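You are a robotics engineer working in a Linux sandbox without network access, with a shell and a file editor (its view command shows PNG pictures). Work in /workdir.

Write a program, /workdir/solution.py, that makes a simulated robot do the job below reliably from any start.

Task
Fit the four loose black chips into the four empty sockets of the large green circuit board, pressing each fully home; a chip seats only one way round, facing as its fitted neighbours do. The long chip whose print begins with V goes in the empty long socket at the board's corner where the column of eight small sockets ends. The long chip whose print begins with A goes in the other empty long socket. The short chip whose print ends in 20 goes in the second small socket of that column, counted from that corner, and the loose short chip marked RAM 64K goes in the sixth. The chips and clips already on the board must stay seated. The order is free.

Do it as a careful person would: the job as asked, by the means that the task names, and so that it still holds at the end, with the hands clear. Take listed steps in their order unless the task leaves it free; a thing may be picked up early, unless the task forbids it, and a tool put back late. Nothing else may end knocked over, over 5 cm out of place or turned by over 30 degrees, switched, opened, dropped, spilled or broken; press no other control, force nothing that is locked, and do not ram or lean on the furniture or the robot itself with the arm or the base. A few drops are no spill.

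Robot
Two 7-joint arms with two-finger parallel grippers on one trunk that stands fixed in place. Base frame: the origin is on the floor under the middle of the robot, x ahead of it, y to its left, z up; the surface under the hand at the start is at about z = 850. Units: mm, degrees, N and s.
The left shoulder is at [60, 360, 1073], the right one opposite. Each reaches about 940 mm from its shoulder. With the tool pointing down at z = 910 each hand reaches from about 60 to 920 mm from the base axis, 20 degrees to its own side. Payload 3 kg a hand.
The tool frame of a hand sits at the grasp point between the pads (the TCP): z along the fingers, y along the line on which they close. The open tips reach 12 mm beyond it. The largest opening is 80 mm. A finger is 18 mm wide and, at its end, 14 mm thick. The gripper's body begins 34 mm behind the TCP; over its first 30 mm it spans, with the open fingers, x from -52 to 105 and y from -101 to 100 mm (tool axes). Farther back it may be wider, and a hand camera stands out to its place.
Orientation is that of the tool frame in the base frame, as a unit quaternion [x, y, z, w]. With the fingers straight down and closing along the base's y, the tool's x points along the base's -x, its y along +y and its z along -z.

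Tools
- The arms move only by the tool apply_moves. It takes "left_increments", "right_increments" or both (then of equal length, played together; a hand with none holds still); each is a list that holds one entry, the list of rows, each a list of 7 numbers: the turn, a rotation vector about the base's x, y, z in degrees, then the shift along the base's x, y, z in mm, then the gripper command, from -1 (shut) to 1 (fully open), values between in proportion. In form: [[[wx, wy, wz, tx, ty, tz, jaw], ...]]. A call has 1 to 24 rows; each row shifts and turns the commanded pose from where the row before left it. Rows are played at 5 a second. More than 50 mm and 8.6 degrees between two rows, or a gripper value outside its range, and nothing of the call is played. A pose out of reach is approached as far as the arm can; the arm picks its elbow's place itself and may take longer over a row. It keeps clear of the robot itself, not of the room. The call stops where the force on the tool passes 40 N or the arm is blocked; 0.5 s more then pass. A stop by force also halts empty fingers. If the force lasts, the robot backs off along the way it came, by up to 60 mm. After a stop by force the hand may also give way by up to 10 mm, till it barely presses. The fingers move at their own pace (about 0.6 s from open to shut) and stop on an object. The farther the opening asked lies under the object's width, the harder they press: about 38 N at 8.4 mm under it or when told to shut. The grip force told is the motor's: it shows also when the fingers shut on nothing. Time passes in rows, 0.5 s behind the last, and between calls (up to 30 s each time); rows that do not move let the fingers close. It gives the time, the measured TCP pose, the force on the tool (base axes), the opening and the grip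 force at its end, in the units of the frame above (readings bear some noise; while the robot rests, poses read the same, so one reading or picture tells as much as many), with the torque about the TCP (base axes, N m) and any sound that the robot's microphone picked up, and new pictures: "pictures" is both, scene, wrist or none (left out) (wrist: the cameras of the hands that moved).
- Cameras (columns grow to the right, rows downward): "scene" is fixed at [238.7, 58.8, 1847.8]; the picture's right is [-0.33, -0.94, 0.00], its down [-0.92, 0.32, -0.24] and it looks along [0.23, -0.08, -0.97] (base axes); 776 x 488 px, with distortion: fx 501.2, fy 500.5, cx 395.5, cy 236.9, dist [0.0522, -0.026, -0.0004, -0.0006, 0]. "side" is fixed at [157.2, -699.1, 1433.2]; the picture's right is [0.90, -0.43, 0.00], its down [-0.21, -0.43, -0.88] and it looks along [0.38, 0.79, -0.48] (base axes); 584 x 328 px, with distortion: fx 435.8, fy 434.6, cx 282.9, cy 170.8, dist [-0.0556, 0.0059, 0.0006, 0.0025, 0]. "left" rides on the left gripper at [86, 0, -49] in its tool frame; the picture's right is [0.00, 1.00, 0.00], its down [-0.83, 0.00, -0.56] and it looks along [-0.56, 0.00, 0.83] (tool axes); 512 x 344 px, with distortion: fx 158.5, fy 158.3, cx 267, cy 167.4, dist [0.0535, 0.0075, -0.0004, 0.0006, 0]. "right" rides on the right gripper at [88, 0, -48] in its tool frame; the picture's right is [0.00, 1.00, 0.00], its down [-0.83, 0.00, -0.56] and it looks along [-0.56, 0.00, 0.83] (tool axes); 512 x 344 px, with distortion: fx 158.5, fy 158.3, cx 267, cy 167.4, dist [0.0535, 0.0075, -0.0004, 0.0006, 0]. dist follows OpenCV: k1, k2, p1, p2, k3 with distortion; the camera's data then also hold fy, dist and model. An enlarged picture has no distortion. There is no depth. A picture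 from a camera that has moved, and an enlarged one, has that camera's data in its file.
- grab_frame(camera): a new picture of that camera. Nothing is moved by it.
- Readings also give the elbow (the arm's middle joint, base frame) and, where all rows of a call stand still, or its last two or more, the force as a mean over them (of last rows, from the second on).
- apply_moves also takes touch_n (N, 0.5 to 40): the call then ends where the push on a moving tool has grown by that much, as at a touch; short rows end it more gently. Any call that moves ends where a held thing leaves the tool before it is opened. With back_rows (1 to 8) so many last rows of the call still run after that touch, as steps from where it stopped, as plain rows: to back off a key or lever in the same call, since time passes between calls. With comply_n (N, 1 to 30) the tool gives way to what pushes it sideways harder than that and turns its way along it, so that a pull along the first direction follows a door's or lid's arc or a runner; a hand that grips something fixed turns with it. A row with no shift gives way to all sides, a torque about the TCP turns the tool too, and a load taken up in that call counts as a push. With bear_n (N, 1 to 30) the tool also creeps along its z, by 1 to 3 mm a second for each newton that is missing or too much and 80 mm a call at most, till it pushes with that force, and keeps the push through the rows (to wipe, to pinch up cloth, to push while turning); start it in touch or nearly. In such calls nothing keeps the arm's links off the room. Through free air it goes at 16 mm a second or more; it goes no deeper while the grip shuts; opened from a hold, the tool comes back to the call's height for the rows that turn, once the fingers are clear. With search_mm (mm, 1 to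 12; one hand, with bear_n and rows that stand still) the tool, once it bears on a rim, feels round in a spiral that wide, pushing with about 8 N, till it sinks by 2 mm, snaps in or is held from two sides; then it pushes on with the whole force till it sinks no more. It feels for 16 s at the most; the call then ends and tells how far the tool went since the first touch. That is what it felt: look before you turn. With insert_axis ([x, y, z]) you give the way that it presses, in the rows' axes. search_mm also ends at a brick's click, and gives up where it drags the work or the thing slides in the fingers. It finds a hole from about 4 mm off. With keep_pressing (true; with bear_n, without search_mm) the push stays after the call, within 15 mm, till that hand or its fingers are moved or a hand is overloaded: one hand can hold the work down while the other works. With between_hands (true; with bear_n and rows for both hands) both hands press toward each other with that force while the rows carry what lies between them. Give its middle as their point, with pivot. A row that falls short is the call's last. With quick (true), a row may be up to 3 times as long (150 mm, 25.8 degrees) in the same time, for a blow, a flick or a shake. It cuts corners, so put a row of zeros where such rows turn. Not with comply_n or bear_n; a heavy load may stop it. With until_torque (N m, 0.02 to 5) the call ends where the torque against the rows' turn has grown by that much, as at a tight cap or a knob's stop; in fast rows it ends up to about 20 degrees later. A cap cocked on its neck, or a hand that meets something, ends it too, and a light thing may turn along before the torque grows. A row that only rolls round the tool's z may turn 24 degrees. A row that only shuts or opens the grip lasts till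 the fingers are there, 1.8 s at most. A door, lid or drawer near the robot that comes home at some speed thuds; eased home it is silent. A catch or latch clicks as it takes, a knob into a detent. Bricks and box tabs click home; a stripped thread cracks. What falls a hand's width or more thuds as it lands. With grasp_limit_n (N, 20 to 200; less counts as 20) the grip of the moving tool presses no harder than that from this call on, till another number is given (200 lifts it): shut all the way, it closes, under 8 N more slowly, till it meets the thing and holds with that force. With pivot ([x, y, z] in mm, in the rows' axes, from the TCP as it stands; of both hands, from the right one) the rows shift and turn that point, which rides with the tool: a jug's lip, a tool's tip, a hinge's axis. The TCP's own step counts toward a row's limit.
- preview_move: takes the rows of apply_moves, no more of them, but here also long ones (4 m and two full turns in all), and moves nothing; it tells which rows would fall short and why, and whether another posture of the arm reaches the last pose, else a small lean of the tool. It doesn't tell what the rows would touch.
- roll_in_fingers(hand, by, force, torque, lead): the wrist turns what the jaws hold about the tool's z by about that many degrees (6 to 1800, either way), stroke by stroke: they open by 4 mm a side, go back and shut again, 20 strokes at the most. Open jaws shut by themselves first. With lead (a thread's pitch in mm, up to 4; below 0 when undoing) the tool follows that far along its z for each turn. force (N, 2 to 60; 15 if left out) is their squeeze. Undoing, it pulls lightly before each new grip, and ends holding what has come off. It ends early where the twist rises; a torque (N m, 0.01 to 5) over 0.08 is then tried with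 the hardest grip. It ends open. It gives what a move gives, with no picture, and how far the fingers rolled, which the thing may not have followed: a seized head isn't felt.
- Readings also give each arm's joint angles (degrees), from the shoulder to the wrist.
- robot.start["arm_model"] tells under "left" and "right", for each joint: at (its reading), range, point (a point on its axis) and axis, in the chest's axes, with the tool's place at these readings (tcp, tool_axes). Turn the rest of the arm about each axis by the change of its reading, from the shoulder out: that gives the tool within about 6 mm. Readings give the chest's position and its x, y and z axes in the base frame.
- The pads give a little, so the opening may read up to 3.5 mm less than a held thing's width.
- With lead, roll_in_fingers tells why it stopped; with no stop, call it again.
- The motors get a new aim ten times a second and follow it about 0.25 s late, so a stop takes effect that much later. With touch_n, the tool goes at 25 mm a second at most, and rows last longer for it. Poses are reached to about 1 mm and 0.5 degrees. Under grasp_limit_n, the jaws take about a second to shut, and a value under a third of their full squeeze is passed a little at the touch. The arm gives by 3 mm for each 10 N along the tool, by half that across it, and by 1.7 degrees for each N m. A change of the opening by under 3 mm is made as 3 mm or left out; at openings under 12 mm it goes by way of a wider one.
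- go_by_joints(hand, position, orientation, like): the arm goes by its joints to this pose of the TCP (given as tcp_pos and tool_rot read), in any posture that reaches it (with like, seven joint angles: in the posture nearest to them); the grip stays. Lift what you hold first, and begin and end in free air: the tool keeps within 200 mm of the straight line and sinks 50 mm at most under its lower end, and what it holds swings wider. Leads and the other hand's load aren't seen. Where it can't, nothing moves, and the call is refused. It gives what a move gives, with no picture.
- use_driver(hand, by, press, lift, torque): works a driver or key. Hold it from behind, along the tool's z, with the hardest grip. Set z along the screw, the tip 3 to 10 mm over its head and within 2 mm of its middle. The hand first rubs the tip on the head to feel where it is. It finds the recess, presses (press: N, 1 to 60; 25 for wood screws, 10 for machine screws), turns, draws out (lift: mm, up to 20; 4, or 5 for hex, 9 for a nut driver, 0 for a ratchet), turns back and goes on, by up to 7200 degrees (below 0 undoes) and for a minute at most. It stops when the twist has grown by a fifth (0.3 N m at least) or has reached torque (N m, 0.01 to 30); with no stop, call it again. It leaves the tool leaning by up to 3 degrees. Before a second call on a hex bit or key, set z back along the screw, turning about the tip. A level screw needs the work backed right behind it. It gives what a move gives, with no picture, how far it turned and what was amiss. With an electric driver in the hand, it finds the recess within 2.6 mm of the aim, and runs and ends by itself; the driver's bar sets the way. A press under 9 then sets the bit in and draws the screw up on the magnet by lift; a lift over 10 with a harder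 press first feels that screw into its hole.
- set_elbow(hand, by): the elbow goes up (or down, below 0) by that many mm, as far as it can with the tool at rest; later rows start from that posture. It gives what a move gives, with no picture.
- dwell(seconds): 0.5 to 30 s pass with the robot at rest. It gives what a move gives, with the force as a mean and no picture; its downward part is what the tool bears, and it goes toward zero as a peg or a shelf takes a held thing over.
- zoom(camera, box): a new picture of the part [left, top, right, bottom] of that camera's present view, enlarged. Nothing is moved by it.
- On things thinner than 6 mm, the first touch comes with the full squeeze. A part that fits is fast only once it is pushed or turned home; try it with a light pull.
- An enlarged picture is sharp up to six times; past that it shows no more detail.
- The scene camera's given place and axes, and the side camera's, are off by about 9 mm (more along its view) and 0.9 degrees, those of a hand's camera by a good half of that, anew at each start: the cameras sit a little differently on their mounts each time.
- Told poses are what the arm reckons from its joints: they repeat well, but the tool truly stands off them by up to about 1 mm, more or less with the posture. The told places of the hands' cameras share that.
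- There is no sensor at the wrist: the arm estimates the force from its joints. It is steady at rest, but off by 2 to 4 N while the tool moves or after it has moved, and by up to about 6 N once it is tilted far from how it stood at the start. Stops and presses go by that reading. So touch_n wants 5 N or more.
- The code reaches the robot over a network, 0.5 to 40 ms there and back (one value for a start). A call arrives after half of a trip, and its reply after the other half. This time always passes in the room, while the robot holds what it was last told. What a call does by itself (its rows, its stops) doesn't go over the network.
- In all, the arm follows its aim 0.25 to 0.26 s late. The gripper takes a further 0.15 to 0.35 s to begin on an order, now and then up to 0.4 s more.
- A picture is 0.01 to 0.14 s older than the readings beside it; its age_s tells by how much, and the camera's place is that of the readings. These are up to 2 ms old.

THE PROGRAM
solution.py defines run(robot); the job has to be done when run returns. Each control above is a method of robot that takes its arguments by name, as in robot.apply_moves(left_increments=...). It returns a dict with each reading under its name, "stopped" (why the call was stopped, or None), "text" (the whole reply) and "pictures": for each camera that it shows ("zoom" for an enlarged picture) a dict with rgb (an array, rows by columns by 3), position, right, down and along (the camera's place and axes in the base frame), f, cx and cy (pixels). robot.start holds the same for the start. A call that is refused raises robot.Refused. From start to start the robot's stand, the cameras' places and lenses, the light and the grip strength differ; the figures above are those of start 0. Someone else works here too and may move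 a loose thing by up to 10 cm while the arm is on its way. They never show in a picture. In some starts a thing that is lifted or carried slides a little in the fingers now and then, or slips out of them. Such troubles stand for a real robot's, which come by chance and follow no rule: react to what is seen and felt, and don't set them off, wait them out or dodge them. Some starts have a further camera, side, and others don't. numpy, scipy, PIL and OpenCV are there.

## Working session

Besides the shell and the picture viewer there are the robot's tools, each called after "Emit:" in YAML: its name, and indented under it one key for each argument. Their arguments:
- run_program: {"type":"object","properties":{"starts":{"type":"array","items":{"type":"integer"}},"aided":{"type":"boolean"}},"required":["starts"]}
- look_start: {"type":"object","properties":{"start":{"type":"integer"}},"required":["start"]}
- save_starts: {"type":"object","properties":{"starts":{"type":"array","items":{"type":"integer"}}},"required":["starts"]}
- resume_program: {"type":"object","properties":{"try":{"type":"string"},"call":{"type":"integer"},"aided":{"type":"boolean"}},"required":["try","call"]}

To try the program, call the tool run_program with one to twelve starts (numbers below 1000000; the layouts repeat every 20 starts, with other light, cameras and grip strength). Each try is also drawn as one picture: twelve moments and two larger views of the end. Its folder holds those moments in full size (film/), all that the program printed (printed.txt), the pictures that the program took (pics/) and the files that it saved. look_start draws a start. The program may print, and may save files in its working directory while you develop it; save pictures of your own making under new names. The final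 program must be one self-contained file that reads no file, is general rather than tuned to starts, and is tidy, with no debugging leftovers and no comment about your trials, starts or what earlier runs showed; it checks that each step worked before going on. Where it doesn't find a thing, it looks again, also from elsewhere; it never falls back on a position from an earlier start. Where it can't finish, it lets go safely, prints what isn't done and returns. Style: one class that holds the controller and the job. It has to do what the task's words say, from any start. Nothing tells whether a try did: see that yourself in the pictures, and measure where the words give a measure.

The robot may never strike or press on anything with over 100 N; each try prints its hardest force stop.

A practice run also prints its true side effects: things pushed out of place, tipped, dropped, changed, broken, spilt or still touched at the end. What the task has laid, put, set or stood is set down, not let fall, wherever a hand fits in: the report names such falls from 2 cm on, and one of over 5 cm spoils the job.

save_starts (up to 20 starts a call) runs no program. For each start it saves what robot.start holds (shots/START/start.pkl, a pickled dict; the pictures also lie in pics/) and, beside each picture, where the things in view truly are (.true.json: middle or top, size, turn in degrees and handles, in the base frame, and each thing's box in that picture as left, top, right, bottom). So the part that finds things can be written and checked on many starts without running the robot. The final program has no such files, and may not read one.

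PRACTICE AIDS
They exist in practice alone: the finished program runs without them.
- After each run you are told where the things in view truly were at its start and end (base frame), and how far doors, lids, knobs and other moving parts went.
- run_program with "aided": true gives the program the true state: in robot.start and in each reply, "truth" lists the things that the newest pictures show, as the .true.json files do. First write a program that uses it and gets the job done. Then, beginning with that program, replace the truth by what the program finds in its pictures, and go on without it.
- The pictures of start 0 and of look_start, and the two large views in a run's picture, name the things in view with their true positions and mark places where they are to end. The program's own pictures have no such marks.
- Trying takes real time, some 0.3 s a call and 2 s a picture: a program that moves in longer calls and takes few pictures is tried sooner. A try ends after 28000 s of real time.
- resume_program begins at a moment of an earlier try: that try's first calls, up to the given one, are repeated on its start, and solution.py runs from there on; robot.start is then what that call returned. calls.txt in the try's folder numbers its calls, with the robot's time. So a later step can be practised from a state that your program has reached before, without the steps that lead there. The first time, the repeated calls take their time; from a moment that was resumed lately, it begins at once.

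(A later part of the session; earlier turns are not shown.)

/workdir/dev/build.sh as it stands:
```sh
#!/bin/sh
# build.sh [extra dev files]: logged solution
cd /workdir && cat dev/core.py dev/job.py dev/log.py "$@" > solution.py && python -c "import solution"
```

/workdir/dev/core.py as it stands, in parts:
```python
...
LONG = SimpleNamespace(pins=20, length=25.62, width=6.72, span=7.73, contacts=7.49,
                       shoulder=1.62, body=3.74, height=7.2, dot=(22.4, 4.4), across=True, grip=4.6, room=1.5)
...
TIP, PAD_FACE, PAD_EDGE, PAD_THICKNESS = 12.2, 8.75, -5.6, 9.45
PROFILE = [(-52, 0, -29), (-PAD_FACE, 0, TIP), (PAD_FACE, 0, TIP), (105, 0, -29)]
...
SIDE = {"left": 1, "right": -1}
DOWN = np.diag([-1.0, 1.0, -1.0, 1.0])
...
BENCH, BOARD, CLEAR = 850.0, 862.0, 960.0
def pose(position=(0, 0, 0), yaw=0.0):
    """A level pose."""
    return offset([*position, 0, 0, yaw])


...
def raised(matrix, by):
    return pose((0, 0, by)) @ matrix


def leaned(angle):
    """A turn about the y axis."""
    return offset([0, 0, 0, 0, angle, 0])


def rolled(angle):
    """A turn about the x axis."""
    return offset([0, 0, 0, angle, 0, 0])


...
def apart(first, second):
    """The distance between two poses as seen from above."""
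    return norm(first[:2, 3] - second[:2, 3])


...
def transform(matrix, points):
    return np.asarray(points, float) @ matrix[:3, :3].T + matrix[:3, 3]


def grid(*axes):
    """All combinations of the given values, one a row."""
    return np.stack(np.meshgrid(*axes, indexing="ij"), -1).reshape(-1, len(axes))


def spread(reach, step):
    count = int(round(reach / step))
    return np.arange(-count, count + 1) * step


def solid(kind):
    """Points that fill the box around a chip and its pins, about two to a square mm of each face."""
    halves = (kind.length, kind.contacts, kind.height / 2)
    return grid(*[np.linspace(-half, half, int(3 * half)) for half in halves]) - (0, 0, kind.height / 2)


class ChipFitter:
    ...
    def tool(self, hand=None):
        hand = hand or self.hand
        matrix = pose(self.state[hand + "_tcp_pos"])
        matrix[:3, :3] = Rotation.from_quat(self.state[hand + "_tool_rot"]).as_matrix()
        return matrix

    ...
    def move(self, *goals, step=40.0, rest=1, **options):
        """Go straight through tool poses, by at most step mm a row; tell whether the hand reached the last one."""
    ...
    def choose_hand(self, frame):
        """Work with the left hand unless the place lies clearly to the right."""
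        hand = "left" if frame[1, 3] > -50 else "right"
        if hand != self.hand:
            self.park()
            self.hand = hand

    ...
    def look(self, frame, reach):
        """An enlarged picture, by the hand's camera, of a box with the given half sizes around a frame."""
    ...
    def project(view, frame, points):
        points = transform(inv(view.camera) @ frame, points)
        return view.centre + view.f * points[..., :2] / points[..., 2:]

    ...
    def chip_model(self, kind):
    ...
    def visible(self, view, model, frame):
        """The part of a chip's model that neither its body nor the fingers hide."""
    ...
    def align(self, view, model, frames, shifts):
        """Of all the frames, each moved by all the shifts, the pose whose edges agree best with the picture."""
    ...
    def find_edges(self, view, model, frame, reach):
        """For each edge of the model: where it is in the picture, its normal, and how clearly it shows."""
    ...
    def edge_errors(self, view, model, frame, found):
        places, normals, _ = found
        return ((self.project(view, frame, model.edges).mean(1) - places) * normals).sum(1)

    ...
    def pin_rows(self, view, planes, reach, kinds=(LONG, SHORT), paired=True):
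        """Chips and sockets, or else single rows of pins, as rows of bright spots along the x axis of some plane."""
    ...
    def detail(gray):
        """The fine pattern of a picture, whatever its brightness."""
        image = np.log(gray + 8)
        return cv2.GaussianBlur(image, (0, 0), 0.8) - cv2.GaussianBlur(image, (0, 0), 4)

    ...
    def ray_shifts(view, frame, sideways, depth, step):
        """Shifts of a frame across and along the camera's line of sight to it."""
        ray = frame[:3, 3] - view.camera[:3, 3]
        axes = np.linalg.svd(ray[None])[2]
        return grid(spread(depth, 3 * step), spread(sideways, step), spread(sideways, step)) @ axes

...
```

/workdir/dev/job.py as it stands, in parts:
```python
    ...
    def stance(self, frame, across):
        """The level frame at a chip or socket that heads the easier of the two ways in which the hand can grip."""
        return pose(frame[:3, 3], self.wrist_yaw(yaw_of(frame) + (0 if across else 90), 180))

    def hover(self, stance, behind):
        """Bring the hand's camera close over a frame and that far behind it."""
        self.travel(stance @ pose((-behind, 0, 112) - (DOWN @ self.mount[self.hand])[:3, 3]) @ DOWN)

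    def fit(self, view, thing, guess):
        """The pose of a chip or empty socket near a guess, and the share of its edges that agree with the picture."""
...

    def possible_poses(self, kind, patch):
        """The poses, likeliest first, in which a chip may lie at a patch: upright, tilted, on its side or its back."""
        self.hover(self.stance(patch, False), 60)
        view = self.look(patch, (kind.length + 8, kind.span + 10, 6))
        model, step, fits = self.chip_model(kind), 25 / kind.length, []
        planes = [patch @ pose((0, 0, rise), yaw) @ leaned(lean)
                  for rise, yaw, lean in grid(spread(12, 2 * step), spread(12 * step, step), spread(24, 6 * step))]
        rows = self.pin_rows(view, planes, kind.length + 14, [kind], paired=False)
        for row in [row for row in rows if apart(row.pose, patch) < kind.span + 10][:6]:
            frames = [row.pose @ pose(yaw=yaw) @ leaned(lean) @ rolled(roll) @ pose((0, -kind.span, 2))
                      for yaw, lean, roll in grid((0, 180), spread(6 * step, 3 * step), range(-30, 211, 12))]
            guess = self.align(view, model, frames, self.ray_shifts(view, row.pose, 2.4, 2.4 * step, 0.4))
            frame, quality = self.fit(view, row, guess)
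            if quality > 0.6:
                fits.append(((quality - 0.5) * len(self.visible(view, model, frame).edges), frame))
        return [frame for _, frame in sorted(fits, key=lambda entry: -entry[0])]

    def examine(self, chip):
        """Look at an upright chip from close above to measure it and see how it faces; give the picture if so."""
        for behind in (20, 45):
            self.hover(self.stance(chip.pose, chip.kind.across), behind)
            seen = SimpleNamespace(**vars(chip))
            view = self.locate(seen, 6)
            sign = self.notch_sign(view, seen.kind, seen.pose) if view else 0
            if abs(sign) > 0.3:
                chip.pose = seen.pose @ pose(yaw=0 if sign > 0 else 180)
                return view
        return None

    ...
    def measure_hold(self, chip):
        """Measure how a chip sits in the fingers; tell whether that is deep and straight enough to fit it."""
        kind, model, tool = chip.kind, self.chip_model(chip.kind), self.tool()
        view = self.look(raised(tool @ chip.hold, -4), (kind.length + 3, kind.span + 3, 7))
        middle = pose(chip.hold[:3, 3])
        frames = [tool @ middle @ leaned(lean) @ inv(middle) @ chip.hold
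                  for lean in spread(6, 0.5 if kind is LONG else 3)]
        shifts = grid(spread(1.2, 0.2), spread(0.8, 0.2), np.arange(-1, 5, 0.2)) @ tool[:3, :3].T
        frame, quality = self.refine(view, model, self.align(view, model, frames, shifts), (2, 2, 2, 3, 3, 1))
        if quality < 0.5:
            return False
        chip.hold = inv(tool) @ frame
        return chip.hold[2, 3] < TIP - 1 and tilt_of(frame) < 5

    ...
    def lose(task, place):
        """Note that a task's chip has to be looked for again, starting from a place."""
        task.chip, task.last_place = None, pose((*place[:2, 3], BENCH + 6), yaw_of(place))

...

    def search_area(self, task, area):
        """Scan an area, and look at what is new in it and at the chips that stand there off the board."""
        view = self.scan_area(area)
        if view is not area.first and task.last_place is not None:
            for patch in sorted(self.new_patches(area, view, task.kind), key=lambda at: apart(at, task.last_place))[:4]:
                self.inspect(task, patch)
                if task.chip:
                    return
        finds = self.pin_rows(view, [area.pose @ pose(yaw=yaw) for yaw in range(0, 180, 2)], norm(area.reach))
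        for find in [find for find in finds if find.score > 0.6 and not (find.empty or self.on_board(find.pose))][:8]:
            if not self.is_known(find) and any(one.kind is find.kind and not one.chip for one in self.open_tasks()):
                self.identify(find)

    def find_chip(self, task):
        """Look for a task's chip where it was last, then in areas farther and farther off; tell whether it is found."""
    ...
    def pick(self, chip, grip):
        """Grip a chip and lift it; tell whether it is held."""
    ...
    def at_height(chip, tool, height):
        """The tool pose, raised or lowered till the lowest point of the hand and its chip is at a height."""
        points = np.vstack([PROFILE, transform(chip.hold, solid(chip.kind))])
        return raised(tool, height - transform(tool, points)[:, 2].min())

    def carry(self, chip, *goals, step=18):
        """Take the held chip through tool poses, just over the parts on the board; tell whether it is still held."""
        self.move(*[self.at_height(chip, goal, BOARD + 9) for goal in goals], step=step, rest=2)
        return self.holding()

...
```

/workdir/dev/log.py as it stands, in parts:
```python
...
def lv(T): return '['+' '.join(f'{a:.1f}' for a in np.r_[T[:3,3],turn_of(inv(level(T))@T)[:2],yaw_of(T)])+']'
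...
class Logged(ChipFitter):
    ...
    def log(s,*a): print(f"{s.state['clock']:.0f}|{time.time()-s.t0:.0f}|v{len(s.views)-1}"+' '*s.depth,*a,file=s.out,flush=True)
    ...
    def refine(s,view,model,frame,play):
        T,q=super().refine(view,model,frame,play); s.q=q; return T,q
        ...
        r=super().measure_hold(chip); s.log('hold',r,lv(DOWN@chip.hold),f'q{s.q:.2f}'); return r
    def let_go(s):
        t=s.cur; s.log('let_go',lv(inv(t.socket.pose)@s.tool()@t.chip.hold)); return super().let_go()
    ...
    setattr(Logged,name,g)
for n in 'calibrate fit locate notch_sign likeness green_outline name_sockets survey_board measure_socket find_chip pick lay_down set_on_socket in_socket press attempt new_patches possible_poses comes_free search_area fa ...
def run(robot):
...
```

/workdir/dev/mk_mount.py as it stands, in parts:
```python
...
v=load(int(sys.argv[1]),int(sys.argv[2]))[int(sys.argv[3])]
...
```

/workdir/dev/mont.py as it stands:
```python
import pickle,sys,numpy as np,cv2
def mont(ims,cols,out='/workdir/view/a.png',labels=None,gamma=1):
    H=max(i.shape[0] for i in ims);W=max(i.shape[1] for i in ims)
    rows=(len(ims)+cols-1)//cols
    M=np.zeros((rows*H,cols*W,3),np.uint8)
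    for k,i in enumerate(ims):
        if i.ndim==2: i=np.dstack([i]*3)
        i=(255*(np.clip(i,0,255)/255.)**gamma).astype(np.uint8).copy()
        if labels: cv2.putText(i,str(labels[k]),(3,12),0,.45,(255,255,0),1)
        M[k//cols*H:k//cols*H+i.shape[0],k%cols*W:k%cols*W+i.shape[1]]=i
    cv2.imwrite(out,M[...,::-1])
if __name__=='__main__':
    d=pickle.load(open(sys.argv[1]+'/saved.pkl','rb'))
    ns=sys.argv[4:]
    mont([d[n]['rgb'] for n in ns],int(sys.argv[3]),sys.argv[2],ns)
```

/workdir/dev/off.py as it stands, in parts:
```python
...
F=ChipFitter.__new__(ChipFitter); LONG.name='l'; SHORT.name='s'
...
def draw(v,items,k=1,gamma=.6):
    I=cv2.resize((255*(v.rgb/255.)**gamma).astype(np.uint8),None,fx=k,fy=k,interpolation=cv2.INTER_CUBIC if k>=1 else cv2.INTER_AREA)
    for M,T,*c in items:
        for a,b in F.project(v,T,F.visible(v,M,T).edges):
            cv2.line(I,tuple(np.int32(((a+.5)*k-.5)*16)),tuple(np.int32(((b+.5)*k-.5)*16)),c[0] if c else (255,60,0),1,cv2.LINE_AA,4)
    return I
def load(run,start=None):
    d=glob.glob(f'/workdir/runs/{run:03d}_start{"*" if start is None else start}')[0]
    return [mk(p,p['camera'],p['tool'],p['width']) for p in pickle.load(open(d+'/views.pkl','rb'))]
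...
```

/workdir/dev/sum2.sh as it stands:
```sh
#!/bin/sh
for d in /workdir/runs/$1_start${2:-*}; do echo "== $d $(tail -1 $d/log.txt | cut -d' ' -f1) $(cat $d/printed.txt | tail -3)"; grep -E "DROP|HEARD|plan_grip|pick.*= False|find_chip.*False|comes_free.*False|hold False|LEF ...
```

```bash
cd /workdir; python - <<'E'
p='dev/job.py'; s=open(p).read()
def rep(a,b):
    global s
    assert s.count(a)==1,(a,s.count(a)); s=s.replace(a,b)
a=s.index('    def possible_poses'); b=s.index('    def examine')
s=s[:a]+'''    def support(self, view, model, frame):
        """How many more of a model's edges agree with a picture than would by chance."""
        frame = self.align(view, model, [frame], self.ray_shifts(view, frame, 1.5, 1.5, 0.25))
        frame, quality = self.refine(view, model, frame, (1, 1, 1, 2, 1, 1))
        return (quality - 0.4) * len(self.visible(view, model, frame).edges)

    def possible_poses(self, kind, patch):
        """The poses, likeliest first, in which a chip may lie at a patch: upright, tilted, on its side or its back."""
        model, step, views, fits = self.chip_model(kind), 25 / kind.length, [], []
        for behind in (60, 5):
            self.hover(self.stance(patch, False), behind)
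            views.append(self.look(patch, (kind.length + 8, kind.span + 10, 6)))
        planes = [patch @ pose((0, 0, rise), yaw) @ leaned(lean)
                  for rise, yaw, lean in grid(spread(12, 2 * step), spread(12 * step, step), spread(24, 6 * step))]
        rows = self.pin_rows(views[0], planes, kind.length + 14, [kind], paired=False)
        rows = [row for row in rows if apart(row.pose, patch) < kind.span + 10][:6]
        for row, rolls in product(rows, np.arange(-30, 211, 12).reshape(3, -1)):
            frames = [row.pose @ pose(yaw=yaw) @ leaned(lean) @ rolled(roll) @ pose((0, -kind.span, 2))
                      for yaw, lean, roll in grid((0, 180), spread(6 * step, 3 * step), rolls)]
            guess = self.align(views[0], model, frames, self.ray_shifts(views[0], row.pose, 2.4, 2.4 * step, 0.4))
            frame, quality = self.fit(views[0], row, guess)
            if quality > 0.5 and transform(frame, solid(kind))[:, 2].min() > BENCH - 4:
                fits.append((sum(self.support(view, model, frame) for view in views), frame))
        return [frame for score, frame in sorted(fits, key=lambda entry: -entry[0]) if score > 3 * kind.pins]

'''+s[b:]
rep('''                  for lean in spread(6, 0.5 if kind is LONG else 3)]
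        shifts = grid(spread(1.2, 0.2), spread(0.8, 0.2), np.arange(-1, 5, 0.2)) @ tool[:3, :3].T
        frame, quality = self.refine(view, model, self.align(view, model, frames, shifts), (2, 2, 2, 3, 3, 1))
''','''                  for lean in spread(6, 0.5 if kind is LONG else 1.5)]
        shifts = grid(spread(1.2, 0.2), spread(0.8, 0.2), np.arange(-2, 5, 0.2)) @ tool[:3, :3].T
        fits = [self.refine(view, model, self.align(view, model, part, shifts), (2, 2, 2, 3, 3, 1))
                for part in np.array_split(frames, 3)]
        frame, quality = max(fits, key=lambda entry: entry[1])
''')
open(p,'w').write(s)
p='dev/log.py'; s=open(p).read()
rep("    def let_go(s):","""    def support(s,view,model,frame):
        r=super().support(view,model,frame); s.log('support',lv(frame),f'{r:.0f} q{s.q:.2f}'); return r
    def comes_free(s):
        r=super().comes_free(); s.log('CORR %.2f'%np.corrcoef(*[s.detail(v.gray).ravel() for v in s.views[-2:]])[0,1]); return r
    def let_go(s):""")
rep(" comes_free search_area"," search_area")
open(p,'w').write(s)
E
cat > dev/x7.py <<'E'
class Dev(Logged):
    "tumble each chip on the bench first"
    def work_on(s,t):
        s.cur=t
        if not hasattr(s,'rng'): s.rng=np.random.default_rng(int(abs(s.lens['scene']['position'][0])*1000)); s.dropped=set()
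        if t.mark not in s.dropped:
            s.dropped.add(t.mark); rng=s.rng
            for _ in range(3):
                if not (t.chip or s.find_chip(t)): break
                c=t.chip; t.free_place=c.pose; s.choose_hand(t.socket.pose)
                g=s.stance(c.pose,False)@leaned(-20)@pose((0,0,TIP))@DOWN
                g=raised(g,c.pose[2,3]-5.5-transform(g,PROFILE)[:,2].min())
                if s.pick(c,SimpleNamespace(pose=g,across=False,lean=0)):
                    lean=rng.choice([55,75,85])
                    at=pose(c.pose[:3,3]+np.r_[rng.uniform(-12,12,2),0],-SIDE[s.hand]*rng.uniform(-20,70))@leaned(lean)@DOWN
                    ok=s.carry(c,at); s.move(s.at_height(c,at,BENCH+3)); s.log('>> DROP',t.mark,lean,lv(s.tool()@c.hold))
                    s.let_go(); s.lose(t,s.tool()@c.hold)
                    if ok: break
                s.lose(t,s.tool()@c.hold)
        return super().work_on(t)
E
sh dev/build.sh dev/x7.py; sed -n 1,200p runs/016_start1/calls.txt | awk 'NR>=84 && NR<=100' | cut -c1-110; cat dev/resume.py dev/mk_mount.py
```

```text
84 72.4 s apply_moves
85 76.2 s apply_moves
86 76.2 s zoom
87 86.4 s apply_moves
88 88.2 s apply_moves
89 90.0 s apply_moves
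90 91.5 s apply_moves
91 94.3 s apply_moves
92 98.0 s apply_moves
93 99.6 s apply_moves
94 100.7 s apply_moves
95 103.7 s apply_moves
96 103.7 s zoom
97 117.0 s apply_moves
98 118.8 s apply_moves
99 120.3 s apply_moves
100 122.0 s apply_moves
class Resumed(Logged):
    def __init__(s,robot):
        robot.start['pictures']={c:robot.grab_frame(camera=c)['pictures'][c] for c in SIDE}
        super().__init__(robot)
import sys; exec(open('/workdir/dev/off.py').read())
v=load(int(sys.argv[1]),int(sys.argv[2]))[int(sys.argv[3])]
print('MOUNT=np.array(%s)'%np.round(inv(v.tool)@v.camera,6).tolist())
```

Emit:
run_program:
  starts: [2,4,6]
  aided: true

```text
start 2: the program ran to its end; ended at 1164 s after 861 calls; force stops 0; side effects: video chip tipped; picture: runs/017_start2/film.png
truly, at the start (base frame, mm): circuit board middle [693.0, -116.0, 865.0], turned -90.0 degrees; block battery middle [670.0, 269.0, 888.0], turned -90.0 degrees; tester socket lever middle [585.0, 289.0, 901.0], turned to 0.0 degrees (shut 0.0, open 85.0); test key middle [592.0, 230.0, 878.0], slid to -0.0 (shut 0.0, open 2.0); memory chip tester middle [618.0, 260.0, 872.0], turned -90.0 degrees; eraser timer dial middle [724.0, 338.0, 884.0], turned to 0.0 degrees (shut 0.0, open 270.0); eraser start key middle [732.0, 384.0, 909.0], slid to -0.0 (shut 0.0, open 2.0); block battery middle [652.0, 336.0, 858.0], turned -6.0 degrees; colour trimmer middle [633.0, 44.0, 860.0], turned to 40.0 degrees (shut 0.0, open 240.0); U16 memory chip middle [654.0, 36.0, 861.0], turned -90.0 degrees; U14 memory chip middle [679.0, 36.0, 861.0], turned -90.0 degrees; U13 memory chip middle [692.0, 36.0, 861.0], turned -90.0 degrees; processor chip middle [622.0, -126.0, 861.0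], turned -90.0 degrees; U12 memory chip middle [705.0, 36.0, 861.0], turned -90.0 degrees; jumper clip middle [811.0, 178.0, 855.0], turned -90.0 degrees; U10 memory chip middle [732.0, 36.0, 861.0], turned -90.0 degrees
truly, at the end (base frame, mm): circuit board middle [694.0, -116.0, 865.0], turned -90.0 degrees; red test probe middle [534.0, -466.0, 856.0], turned -90.0 degrees; windowed chip middle [553.0, 378.0, 859.0], turned -92.0 degrees; red banana plug middle [566.0, -445.0, 855.0], turned 63.0 degrees; tester socket lever middle [585.0, 289.0, 901.0], turned to 0.0 degrees (shut 0.0, open 85.0); chip tray middle [572.0, 400.0, 854.0], turned -90.0 degrees; windowed chip middle [591.0, 378.0, 859.0], turned -87.0 degrees; black test probe middle [606.0, -466.0, 856.0], turned -90.0 degrees; flux brush middle [542.0, 600.0, 860.0], turned -86.0 degrees; black banana plug middle [638.0, -445.0, 855.0], turned 82.0 degrees; test key middle [592.0, 230.0, 878.0], slid to -0.0 (shut 0.0, open 2.0); block battery middle [652.0, 336.0, 858.0], turned -6.0 degrees; memory chip tester middle [618.0, 260.0, 872.0], turned -90.0 degrees; cartridge middle [659.0, 523.0, 860.0], turned -85.0 degrees; block battery middle [670.0, 269.0, 888.0], turned -90.0 degrees; eraser start key middle [732.0, 384.0, 909.0], slid to -0.0 (shut 0.0, open 2.0)
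truly, parts that move: tester socket lever turns from 0 (shut) to 85 (open) degrees: 0 at the start, 0 to 0 on the way, 0 at the end; test key slides from 0 (shut) to 2 (open) mm: -0 at the start, -0 to -0 on the way, -0 at the end; eraser timer dial turns from 0 (shut) to 270 (open) degrees: 0 at the start, 0 to 0 on the way, 0 at the end; eraser start key slides from 0 (shut) to 2 (open) mm: -0 at the start, -0 to -0 on the way, -0 at the end; colour trimmer turns from 0 (shut) to 240 (open) degrees: 40 at the start, 40 to 40 on the way, 40 at the end; channel switch slides from 0 (shut) to 4 (open) mm: 0 at the start, 0 to 0 on the way, 0 at the end; board power switch turns from 0 (shut) to 22 (open) degrees: -0 at the start, -0 to -0 on the way, -0 at the end; eraser drawer slides from 0 (shut) to 85 (open) mm: 0 at the start, 0 to 0 on the way, 0 at the end
Not done: the chip marked "V" is not seated in its socket.
Not done: the chip marked "64K" is not seated in its socket.

start 4: the program ran to its end; ended at 688 s after 522 calls; force stops 0; side effects: none; picture: runs/017_start4/film.png
truly, at the start (base frame, mm): circuit board middle [643.0, -116.0, 865.0], turned -90.0 degrees; processor chip middle [572.0, -126.0, 861.0], turned -90.0 degrees; tester socket lever middle [535.0, 289.0, 901.0], turned to 0.0 degrees (shut 0.0, open 85.0); test key middle [542.0, 230.0, 878.0], slid to -0.0 (shut 0.0, open 2.0); black banana plug middle [588.0, -445.0, 855.0], turned 82.0 degrees; red banana plug middle [516.0, -445.0, 855.0], turned 63.0 degrees; black test probe middle [556.0, -466.0, 856.0], turned -90.0 degrees; block battery middle [620.0, 269.0, 888.0], turned -90.0 degrees; brass wool tip cleaner middle [645.0, -472.0, 864.0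], turned -90.0 degrees; memory chip tester middle [568.0, 260.0, 872.0], turned -90.0 degrees; reading glasses middle [744.0, -395.0, 858.0], turned -102.0 degrees; display chip middle [572.0, -63.0, 861.0], turned -90.0 degrees; red test probe middle [484.0, -466.0, 856.0], turned -90.0 degrees; red crocodile clip middle [662.0, -58.0, 886.0], turned -90.0 degrees; silicone work mat middle [688.0, -112.0, 852.0], turned -91.0 degrees; spare memory chip middle [420.0, 100.0, 853.0], turned -90.0 degrees
truly, at the end (base frame, mm): circuit board middle [644.0, -117.0, 865.0], turned -90.0 degrees; windowed chip middle [503.0, 378.0, 859.0], turned -92.0 degrees; tester socket lever middle [535.0, 289.0, 901.0], turned to 0.0 degrees (shut 0.0, open 85.0); red test probe middle [484.0, -466.0, 856.0], turned -90.0 degrees; red banana plug middle [516.0, -445.0, 855.0], turned 63.0 degrees; chip tray middle [522.0, 400.0, 854.0], turned -90.0 degrees; windowed chip middle [541.0, 378.0, 859.0], turned -87.0 degrees; black test probe middle [556.0, -466.0, 856.0], turned -90.0 degrees; black banana plug middle [588.0, -445.0, 855.0], turned 82.0 degrees; flux brush middle [492.0, 600.0, 860.0], turned -86.0 degrees; block battery middle [602.0, 336.0, 858.0], turned -6.0 degrees; eraser start key middle [682.0, 384.0, 909.0], slid to -0.0 (shut 0.0, open 2.0); cartridge middle [609.0, 523.0, 860.0], turned -85.0 degrees; test key middle [542.0, 230.0, 878.0], slid to -0.0 (shut 0.0, open 2.0); memory chip tester middle [568.0, 260.0, 872.0], turned -90.0 degrees; block battery middle [620.0, 269.0, 888.0], turned -90.0 degrees
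truly, parts that move: tester socket lever turns from 0 (shut) to 85 (open) degrees: 0 at the start, 0 to 0 on the way, 0 at the end; test key slides from 0 (shut) to 2 (open) mm: -0 at the start, -0 to -0 on the way, -0 at the end; eraser start key slides from 0 (shut) to 2 (open) mm: -0 at the start, -0 to -0 on the way, -0 at the end; channel switch slides from 0 (shut) to 4 (open) mm: 0 at the start, 0 to 0 on the way, 0 at the end; colour trimmer turns from 0 (shut) to 240 (open) degrees: 40 at the start, 40 to 40 on the way, 40 at the end; board power switch turns from 0 (shut) to 22 (open) degrees: -0 at the start, -0 to -0 on the way, -0 at the end; eraser timer dial turns from 0 (shut) to 270 (open) degrees: 0 at the start, 0 to 0 on the way, 0 at the end; multimeter dial turns from 0 (shut) to 150 (open) degrees: -0 at the start, -0 to -0 on the way, -0 at the end

start 6: the program ran to its end; ended at 755 s after 551 calls; force stops 0; side effects: none; picture: runs/017_start6/film.png
truly, at the start (base frame, mm): circuit board middle [693.0, -66.0, 865.0], turned -90.0 degrees; tester socket lever middle [585.0, 339.0, 901.0], turned to 0.0 degrees (shut 0.0, open 85.0); block battery middle [670.0, 319.0, 888.0], turned -90.0 degrees; test key middle [592.0, 280.0, 878.0], slid to -0.0 (shut 0.0, open 2.0); memory chip tester middle [618.0, 310.0, 872.0], turned -90.0 degrees; eraser start key middle [732.0, 434.0, 909.0], slid to -0.0 (shut 0.0, open 2.0); eraser timer dial middle [724.0, 388.0, 884.0], turned to 0.0 degrees (shut 0.0, open 270.0); block battery middle [652.0, 386.0, 858.0], turned -6.0 degrees; windowed chip middle [591.0, 428.0, 859.0], turned -87.0 degrees; processor chip middle [622.0, -76.0, 861.0], turned -90.0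 degrees; windowed chip middle [553.0, 428.0, 859.0], turned -92.0 degrees; ultraviolet eraser middle [791.0, 434.0, 889.0], turned -90.0 degrees; chip tray middle [572.0, 450.0, 854.0], turned -90.0 degrees; eraser drawer middle [766.0, 460.0, 869.0], slid to 0.0 (shut 0.0, open 85.0); display chip middle [622.0, -13.0, 861.0], turned -90.0 degrees; red crocodile clip middle [712.0, -8.0, 886.0], turned -90.0 degrees
truly, at the end (base frame, mm): circuit board middle [694.0, -67.0, 865.0], turned -90.0 degrees; tester socket lever middle [585.0, 339.0, 901.0], turned to 0.0 degrees (shut 0.0, open 85.0); red test probe middle [534.0, -416.0, 856.0], turned -90.0 degrees; windowed chip middle [553.0, 428.0, 859.0], turned -92.0 degrees; red banana plug middle [566.0, -395.0, 855.0], turned 63.0 degrees; chip tray middle [572.0, 450.0, 854.0], turned -90.0 degrees; windowed chip middle [591.0, 428.0, 859.0], turned -87.0 degrees; black test probe middle [606.0, -416.0, 856.0], turned -90.0 degrees; test key middle [592.0, 280.0, 878.0], slid to -0.0 (shut 0.0, open 2.0); memory chip tester middle [618.0, 310.0, 872.0], turned -90.0 degrees; black banana plug middle [638.0, -395.0, 855.0], turned 82.0 degrees; block battery middle [652.0, 386.0, 858.0], turned -6.0 degrees; block battery middle [670.0, 319.0, 888.0], turned -90.0 degrees; flux brush middle [542.0, 650.0, 860.0], turned -86.0 degrees; battery cell middle [495.0, -650.0, 857.0], turned -82.0 degrees; eraser start key middle [732.0, 434.0, 909.0], slid to -0.0 (shut 0.0, open 2.0)
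truly, parts that move: tester socket lever turns from 0 (shut) to 85 (open) degrees: 0 at the start, 0 to 0 on the way, 0 at the end; test key slides from 0 (shut) to 2 (open) mm: -0 at the start, -0 to -0 on the way, -0 at the end; eraser start key slides from 0 (shut) to 2 (open) mm: -0 at the start, -0 to -0 on the way, -0 at the end; eraser timer dial turns from 0 (shut) to 270 (open) degrees: 0 at the start, 0 to 0 on the way, 0 at the end; eraser drawer slides from 0 (shut) to 85 (open) mm: 0 at the start, 0 to 0 on the way, 0 at the end; channel switch slides from 0 (shut) to 4 (open) mm: 0 at the start, 0 to 0 on the way, 0 at the end; colour trimmer turns from 0 (shut) to 240 (open) degrees: 40 at the start, 40 to 40 on the way, 40 at the end; board power switch turns from 0 (shut) to 22 (open) degrees: -0 at the start, -0 to -0 on the way, -0 at the end
```

```bash
cd /workdir; sh dev/sum2.sh 017 | grep -v lay_down | sed -E "s/\('\[[-0-9.]+ [-0-9.]+ ([-0-9.]+) [-0-9.]+ [-0-9.]+ ([-0-9.]+)\]',/z\1 y\2/; s/plan_grip/G/; s/play.*THE HELD.*/LEFT/; s/\.[0-9]//g"
```

```text
== /workdir/runs/017_start2 1164|1930|v208 Not done: the chip marked "V" is not seated in its socket.
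Not done: the chip marked "64K" is not seated in its socket.
49|v11 >> DROP V 85 [433 14 900 105 -0 70]
194|v35 find_chip V = False
213|v36 >> DROP 20 75 [456 95 892 96 -0 109]
221|v38 G S[450 94 854 89 -0 104] tilt 89 z867 y14 False, 35)
260|v45 G S[477 100 857 0 0 90] tilt 1 z865 y0 False, 0)
284|v50 HEARD snap
294|v51 pick S[400 59 857 0 -0 89] = False
309|v55 pick S[399 65 857 0 -0 87] = False
325|v59 pick S[399 66 857 0 -0 87] = False
346|v66 G S[399 66 857 0 0 87] tilt 0 z865 y-2 False, 0)
350|v67 pick S[399 66 857 0 0 87] = False
354|v69 G S[399 65 858 8 9 82] tilt 13 z866 y-97 True, 0)
398|v74 G S[399 68 857 0 -0 89] tilt 1 z866 y-0 False, 0)
402|v75 pick S[399 68 857 0 -0 89] = False
420|v80 G S[399 68 857 0 -0 89] tilt 1 z866 y-90 True, 0)
455|v87 G S[399 67 857 0 -0 89] tilt 1 z866 y-0 False, 0)
460|v88 pick S[399 67 857 0 -0 89] = False
478|v93 G S[399 66 857 0 -0 89] tilt 1 z866 y-90 True, 0)
513|v100 G S[399 67 857 0 -0 89] tilt 1 z866 y-0 False, 0)
517|v101 pick S[399 67 857 0 -0 89] = False
535|v106 G S[399 67 857 0 -0 89] tilt 1 z866 y-90 True, 0)
569|v109 >> DROP A 75 [452 -91 891 94 -0 118]
601|v114 G L[452 -91 858 89 -0 116] tilt 90 z872 y26 False, 35)
650|v121 G L[456 -100 858 -0 0 90] tilt 0 z865 y90 True, 0)
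674|v126 HEARD snap
933|v159 find_chip V = False
946|v161 G S[398 66 857 0 -0 89] tilt 1 z866 y-0 False, 0)
950|v162 pick S[398 66 857 0 -0 89] = False
968|v167 G S[399 66 857 0 0 89] tilt 1 z866 y-90 True, 0)
1004|v174 G S[398 65 857 0 -0 89] tilt 1 z866 y-0 False, 0)
1009|v175 pick S[398 65 857 0 -0 89] = False
1027|v180 G S[398 65 857 0 0 89] tilt 1 z866 y-90 True, 0)
1036|v182 hold False [-1 0 -6 -2 -5 -179] q00
1063|v187 G S[398 64 857 0 -0 89] tilt 1 z865 y-0 False, 0)
1068|v188 pick S[398 64 857 0 -0 89] = False
1085|v193 G S[398 64 857 0 -0 89] tilt 1 z866 y-90 True, 0)
1121|v200 G S[398 64 857 0 0 89] tilt 1 z866 y-0 False, 0)
1125|v201 pick S[398 64 857 0 0 89] = False
1143|v206 G S[398 65 857 0 0 90] tilt 1 z866 y-90 True, 0)
1152|v208 hold False [-3 0 -9 -5 2 179] q06
== /workdir/runs/017_start4 688|1233|v116 
50|v11 >> DROP V 55 [383 -0 872 75 -0 35]
69|v15 G L[393 -15 849 172 0 36] tilt 172 z867 y-53 False, -20)
113|v22 G L[400 1 857 -0 0 89] tilt 0 z865 y-90 True, 0)
137|v27 HEARD snap
156|v28 >> DROP 20 75 [406 110 892 93 -2 95]
191|v38 G S[339 102 857 0 0 64] tilt 1 z865 y-25 False, 0)
199|v40 LEFT
226|v48 G S[349 103 856 0 0 63] tilt 1 z865 y-26 False, 0)
251|v53 HEARD snap
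270|v54 >> DROP 64K 75 [353 69 892 96 -0 25]
278|v56 G S[352 71 854 88 -0 24] tilt 89 z867 y-66 False, 35)
322|v63 G S[357 60 857 0 0 91] tilt 0 z865 y1 False, 0)
348|v68 HEARD snap
372|v69 >> DROP A 85 [400 -99 899 105 -0 138]
560|v97 find_chip A = False
609|v104 G L[374 -129 849 172 0 139] tilt 173 z866 y49 False, -20)
654|v111 G L[402 -101 857 -0 0 82] tilt 0 z865 y82 True, 0)
680|v116 HEARD snap
== /workdir/runs/017_start6 755|1303|v120 
54|v11 >> DROP V 55 [457 45 873 75 -0 22]
72|v15 G L[461 34 850 -177 0 32] tilt 177 z867 y-57 False, -20)
98|v17 G L[438 49 857 -90 -0 89] tilt 90 z871 y-0 False, -20)
142|v24 G L[444 49 857 -0 0 89] tilt 0 z865 y-90 True, 0)
166|v29 HEARD snap
186|v30 >> DROP 20 55 [468 162 873 73 -3 22]
215|v37 G S[476 145 850 -176 -0 19] tilt 177 z866 y-70 False, -20)
262|v47 G S[489 152 856 0 0 101] tilt 0 z865 y11 False, 0)
286|v52 HEARD snap
303|v53 >> DROP 64K 75 [383 105 892 96 -0 95]
311|v55 G S[382 105 858 44 -2 93] tilt 45 z866 y3 False, 0)
334|v57 G S[407 109 855 89 3 85] tilt 89 z868 y-4 False, 35)
375|v64 G S[408 110 856 0 -0 94] tilt 0 z865 y4 False, 0)
400|v69 HEARD snap
425|v70 >> DROP A 85 [438 -59 900 105 -0 116]
628|v101 find_chip A = False
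676|v108 G L[400 -77 849 -167 0 117] tilt 168 z866 y27 False, -20)
720|v115 G L[452 -49 857 -0 0 89] tilt 1 z865 y89 True, 0)
746|v120 HEARD snap
```

```bash
cd /workdir; for a in "2 V" "4 A" "6 A"; do set -- $a; echo == $a; awk "/DROP $2/{f=1} /find_chip $2 = False/{f=0} f" runs/017_start$1/log.txt | grep -E "support|possible_poses|new_patches|identify" | sed -E 's/ +/ /g; s/\|[0-9]+\|/|/; s/ 0.0 0.0 / /g;s/,view//' | cut -c1-140 | head -24; done
```

```text
== 2 V
56|v13 possible_poses L,[433.7 14.4 856.0 70.0] = 
61|v14 new_patches [429.4 0.0 856.0 0.0],L = 
71|v16 identify L[396.0 24.3 856.0 70.0] = False
91|v20 identify L[396.3 23.1 856.0 70.0] = False
100|v21 new_patches [683.6 -122.8 862.0 0.0],L = 
121|v25 identify L[396.5 24.1 856.0 70.0] = False
== 4 A
381|v71 possible_poses L,[401.2 -99.8 856.0 138.4] = 
392|v72 new_patches [379.6 0.0 856.0 0.0],L = [370.4 -127.2 856.0 -41.2]
402|v74 support [373.1 -129.4 851.9 165.2 0.2 138.7] 16 q0.50
402|v74 support [373.1 -129.4 851.9 165.2 0.2 138.7] 27 q0.59
402|v74 possible_poses L,[370.4 -127.2 856.0 -41.2] = 
420|v76 identify L[372.3 -130.6 856.0 138.0] = False
430|v78 new_patches [653.5 -96.5 862.0 0.0],L = [572.2 3.4 862.0 -86.8]
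436|v80 support [572.7 3.2 861.9 17.2 -1.2 90.6] 41 q0.59
436|v80 support [572.7 3.2 861.9 17.2 -1.2 90.6] 67 q0.77
436|v80 support [562.8 0.7 855.4 85.2 1.1 -89.3] 29 q0.53
436|v80 support [562.8 0.7 855.4 85.2 1.1 -89.3] -5 q0.37
436|v80 possible_poses L,[572.2 3.4 862.0 -86.8] = [572.7 3.2 861.9 17.2 -1.2 90.6]
460|v83 identify L[373.8 -129.7 856.0 138.0] = False
543|v95 identify L[502.5 386.1 856.0 88.0] = False
== 6 A
433|v72 possible_poses L,[438.7 -60.1 856.0 116.8] = 
443|v73 new_patches [430.6 0.0 856.0 0.0],L = [400.9 -77.2 856.0 -62.4]
453|v75 support [402.6 -77.5 851.7 164.5 0.2 117.4] 26 q0.59
453|v75 support [402.6 -77.5 851.7 164.5 0.2 117.4] 24 q0.57
453|v75 possible_poses L,[400.9 -77.2 856.0 -62.4] = 
471|v77 identify L[402.5 -77.5 856.0 118.0] = False
485|v79 identify L[405.2 -78.5 856.0 118.0] = False
501|v82 identify L[404.6 -77.5 856.0 118.0] = False
506|v83 new_patches [683.3 -68.4 862.0 0.0],L = [625.3 53.3 862.0 -87.0]
512|v85 support [623.2 50.7 861.9 17.1 1.0 89.4] 39 q0.58
512|v85 support [623.2 50.7 861.9 17.1 1.0 89.4] 56 q0.71
512|v85 support [613.1 50.8 855.6 84.0 -0.3 -89.9] 25 q0.51
512|v85 support [613.1 50.8 855.6 84.0 -0.3 -89.9] -10 q0.34
512|v85 support [623.1 50.8 864.4 -1.6 0.7 -89.9] 76 q0.72
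512|v85 support [623.1 50.8 864.4 -1.6 0.7 -89.9] 103 q0.97
512|v85 possible_poses L,[625.3 53.3 862.0 -87.0] = [623.1 50.8 864.4 -1.6 0.7 -89.9],[623.2 50.7 861.9 17.1 1.0 89.4]
620|v98 identify L[553.4 436.9 856.0 88.0] = False
624|v100 identify L[591.0 436.7 856.0 94.0] = False
```

```bash
cd /workdir; cat > /tmp/a.py <<'E'
exec(open('/workdir/dev/off.py').read())
w=load(17,4); u=load(17,6); M=F.chip_model(LONG); ims=[]
for v,p,y in ((w[73],(374,-129.5,850),138.7),(w[74],(374,-129.5,850),138.7),(u[74],(402,-77.5,850),117.4)):
    g=pose(p,y)@rolled(180)
    T,q=F.fit(v,SimpleNamespace(kind=LONG,empty=False),g); print(lv(T),q)
    m=F.visible(v,M,T); found=F.find_edges(v,m,T,2.5); e=F.edge_errors(v,m,T,found); ok=(found[2]>.2)&(abs(e)<.9)
    print({int(g):f'{ok[m.group==g].sum()}/{(m.group==g).sum()}' for g in np.unique(m.group)})
    c=F.project(v,T,np.array([[15,0,-3.]]))[0].astype(int)*4
    for it in ([],[(M,T)]): ims.append(draw(v,it,4)[max(c[1]-260,0):c[1]+260,c[0]-250:c[0]+250])
mont(ims,2)
E
python /tmp/a.py
```

```text
[ 373.91 -129.84  849.42  178.21    0.    139.2 ] 0.6307692307692307
{7: '33/60', 9: '20/20', 10: '9/10', 15: '35/40', 16: '38/60', 19: '0/40', 20: '20/20', 21: '10/10'}
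[ 373.59 -128.74  854.02  173.28    0.11  139.29] 0.5785714285714286
{8: '20/40', 9: '19/20', 10: '3/10', 19: '10/40', 20: '20/20', 21: '9/10'}
[402.93 -78.3  849.79 178.03   0.   117.87] 0.6576923076923077
{7: '36/60', 9: '20/20', 10: '10/10', 15: '35/40', 16: '38/60', 19: '1/40', 20: '20/20', 21: '10/10'}
```

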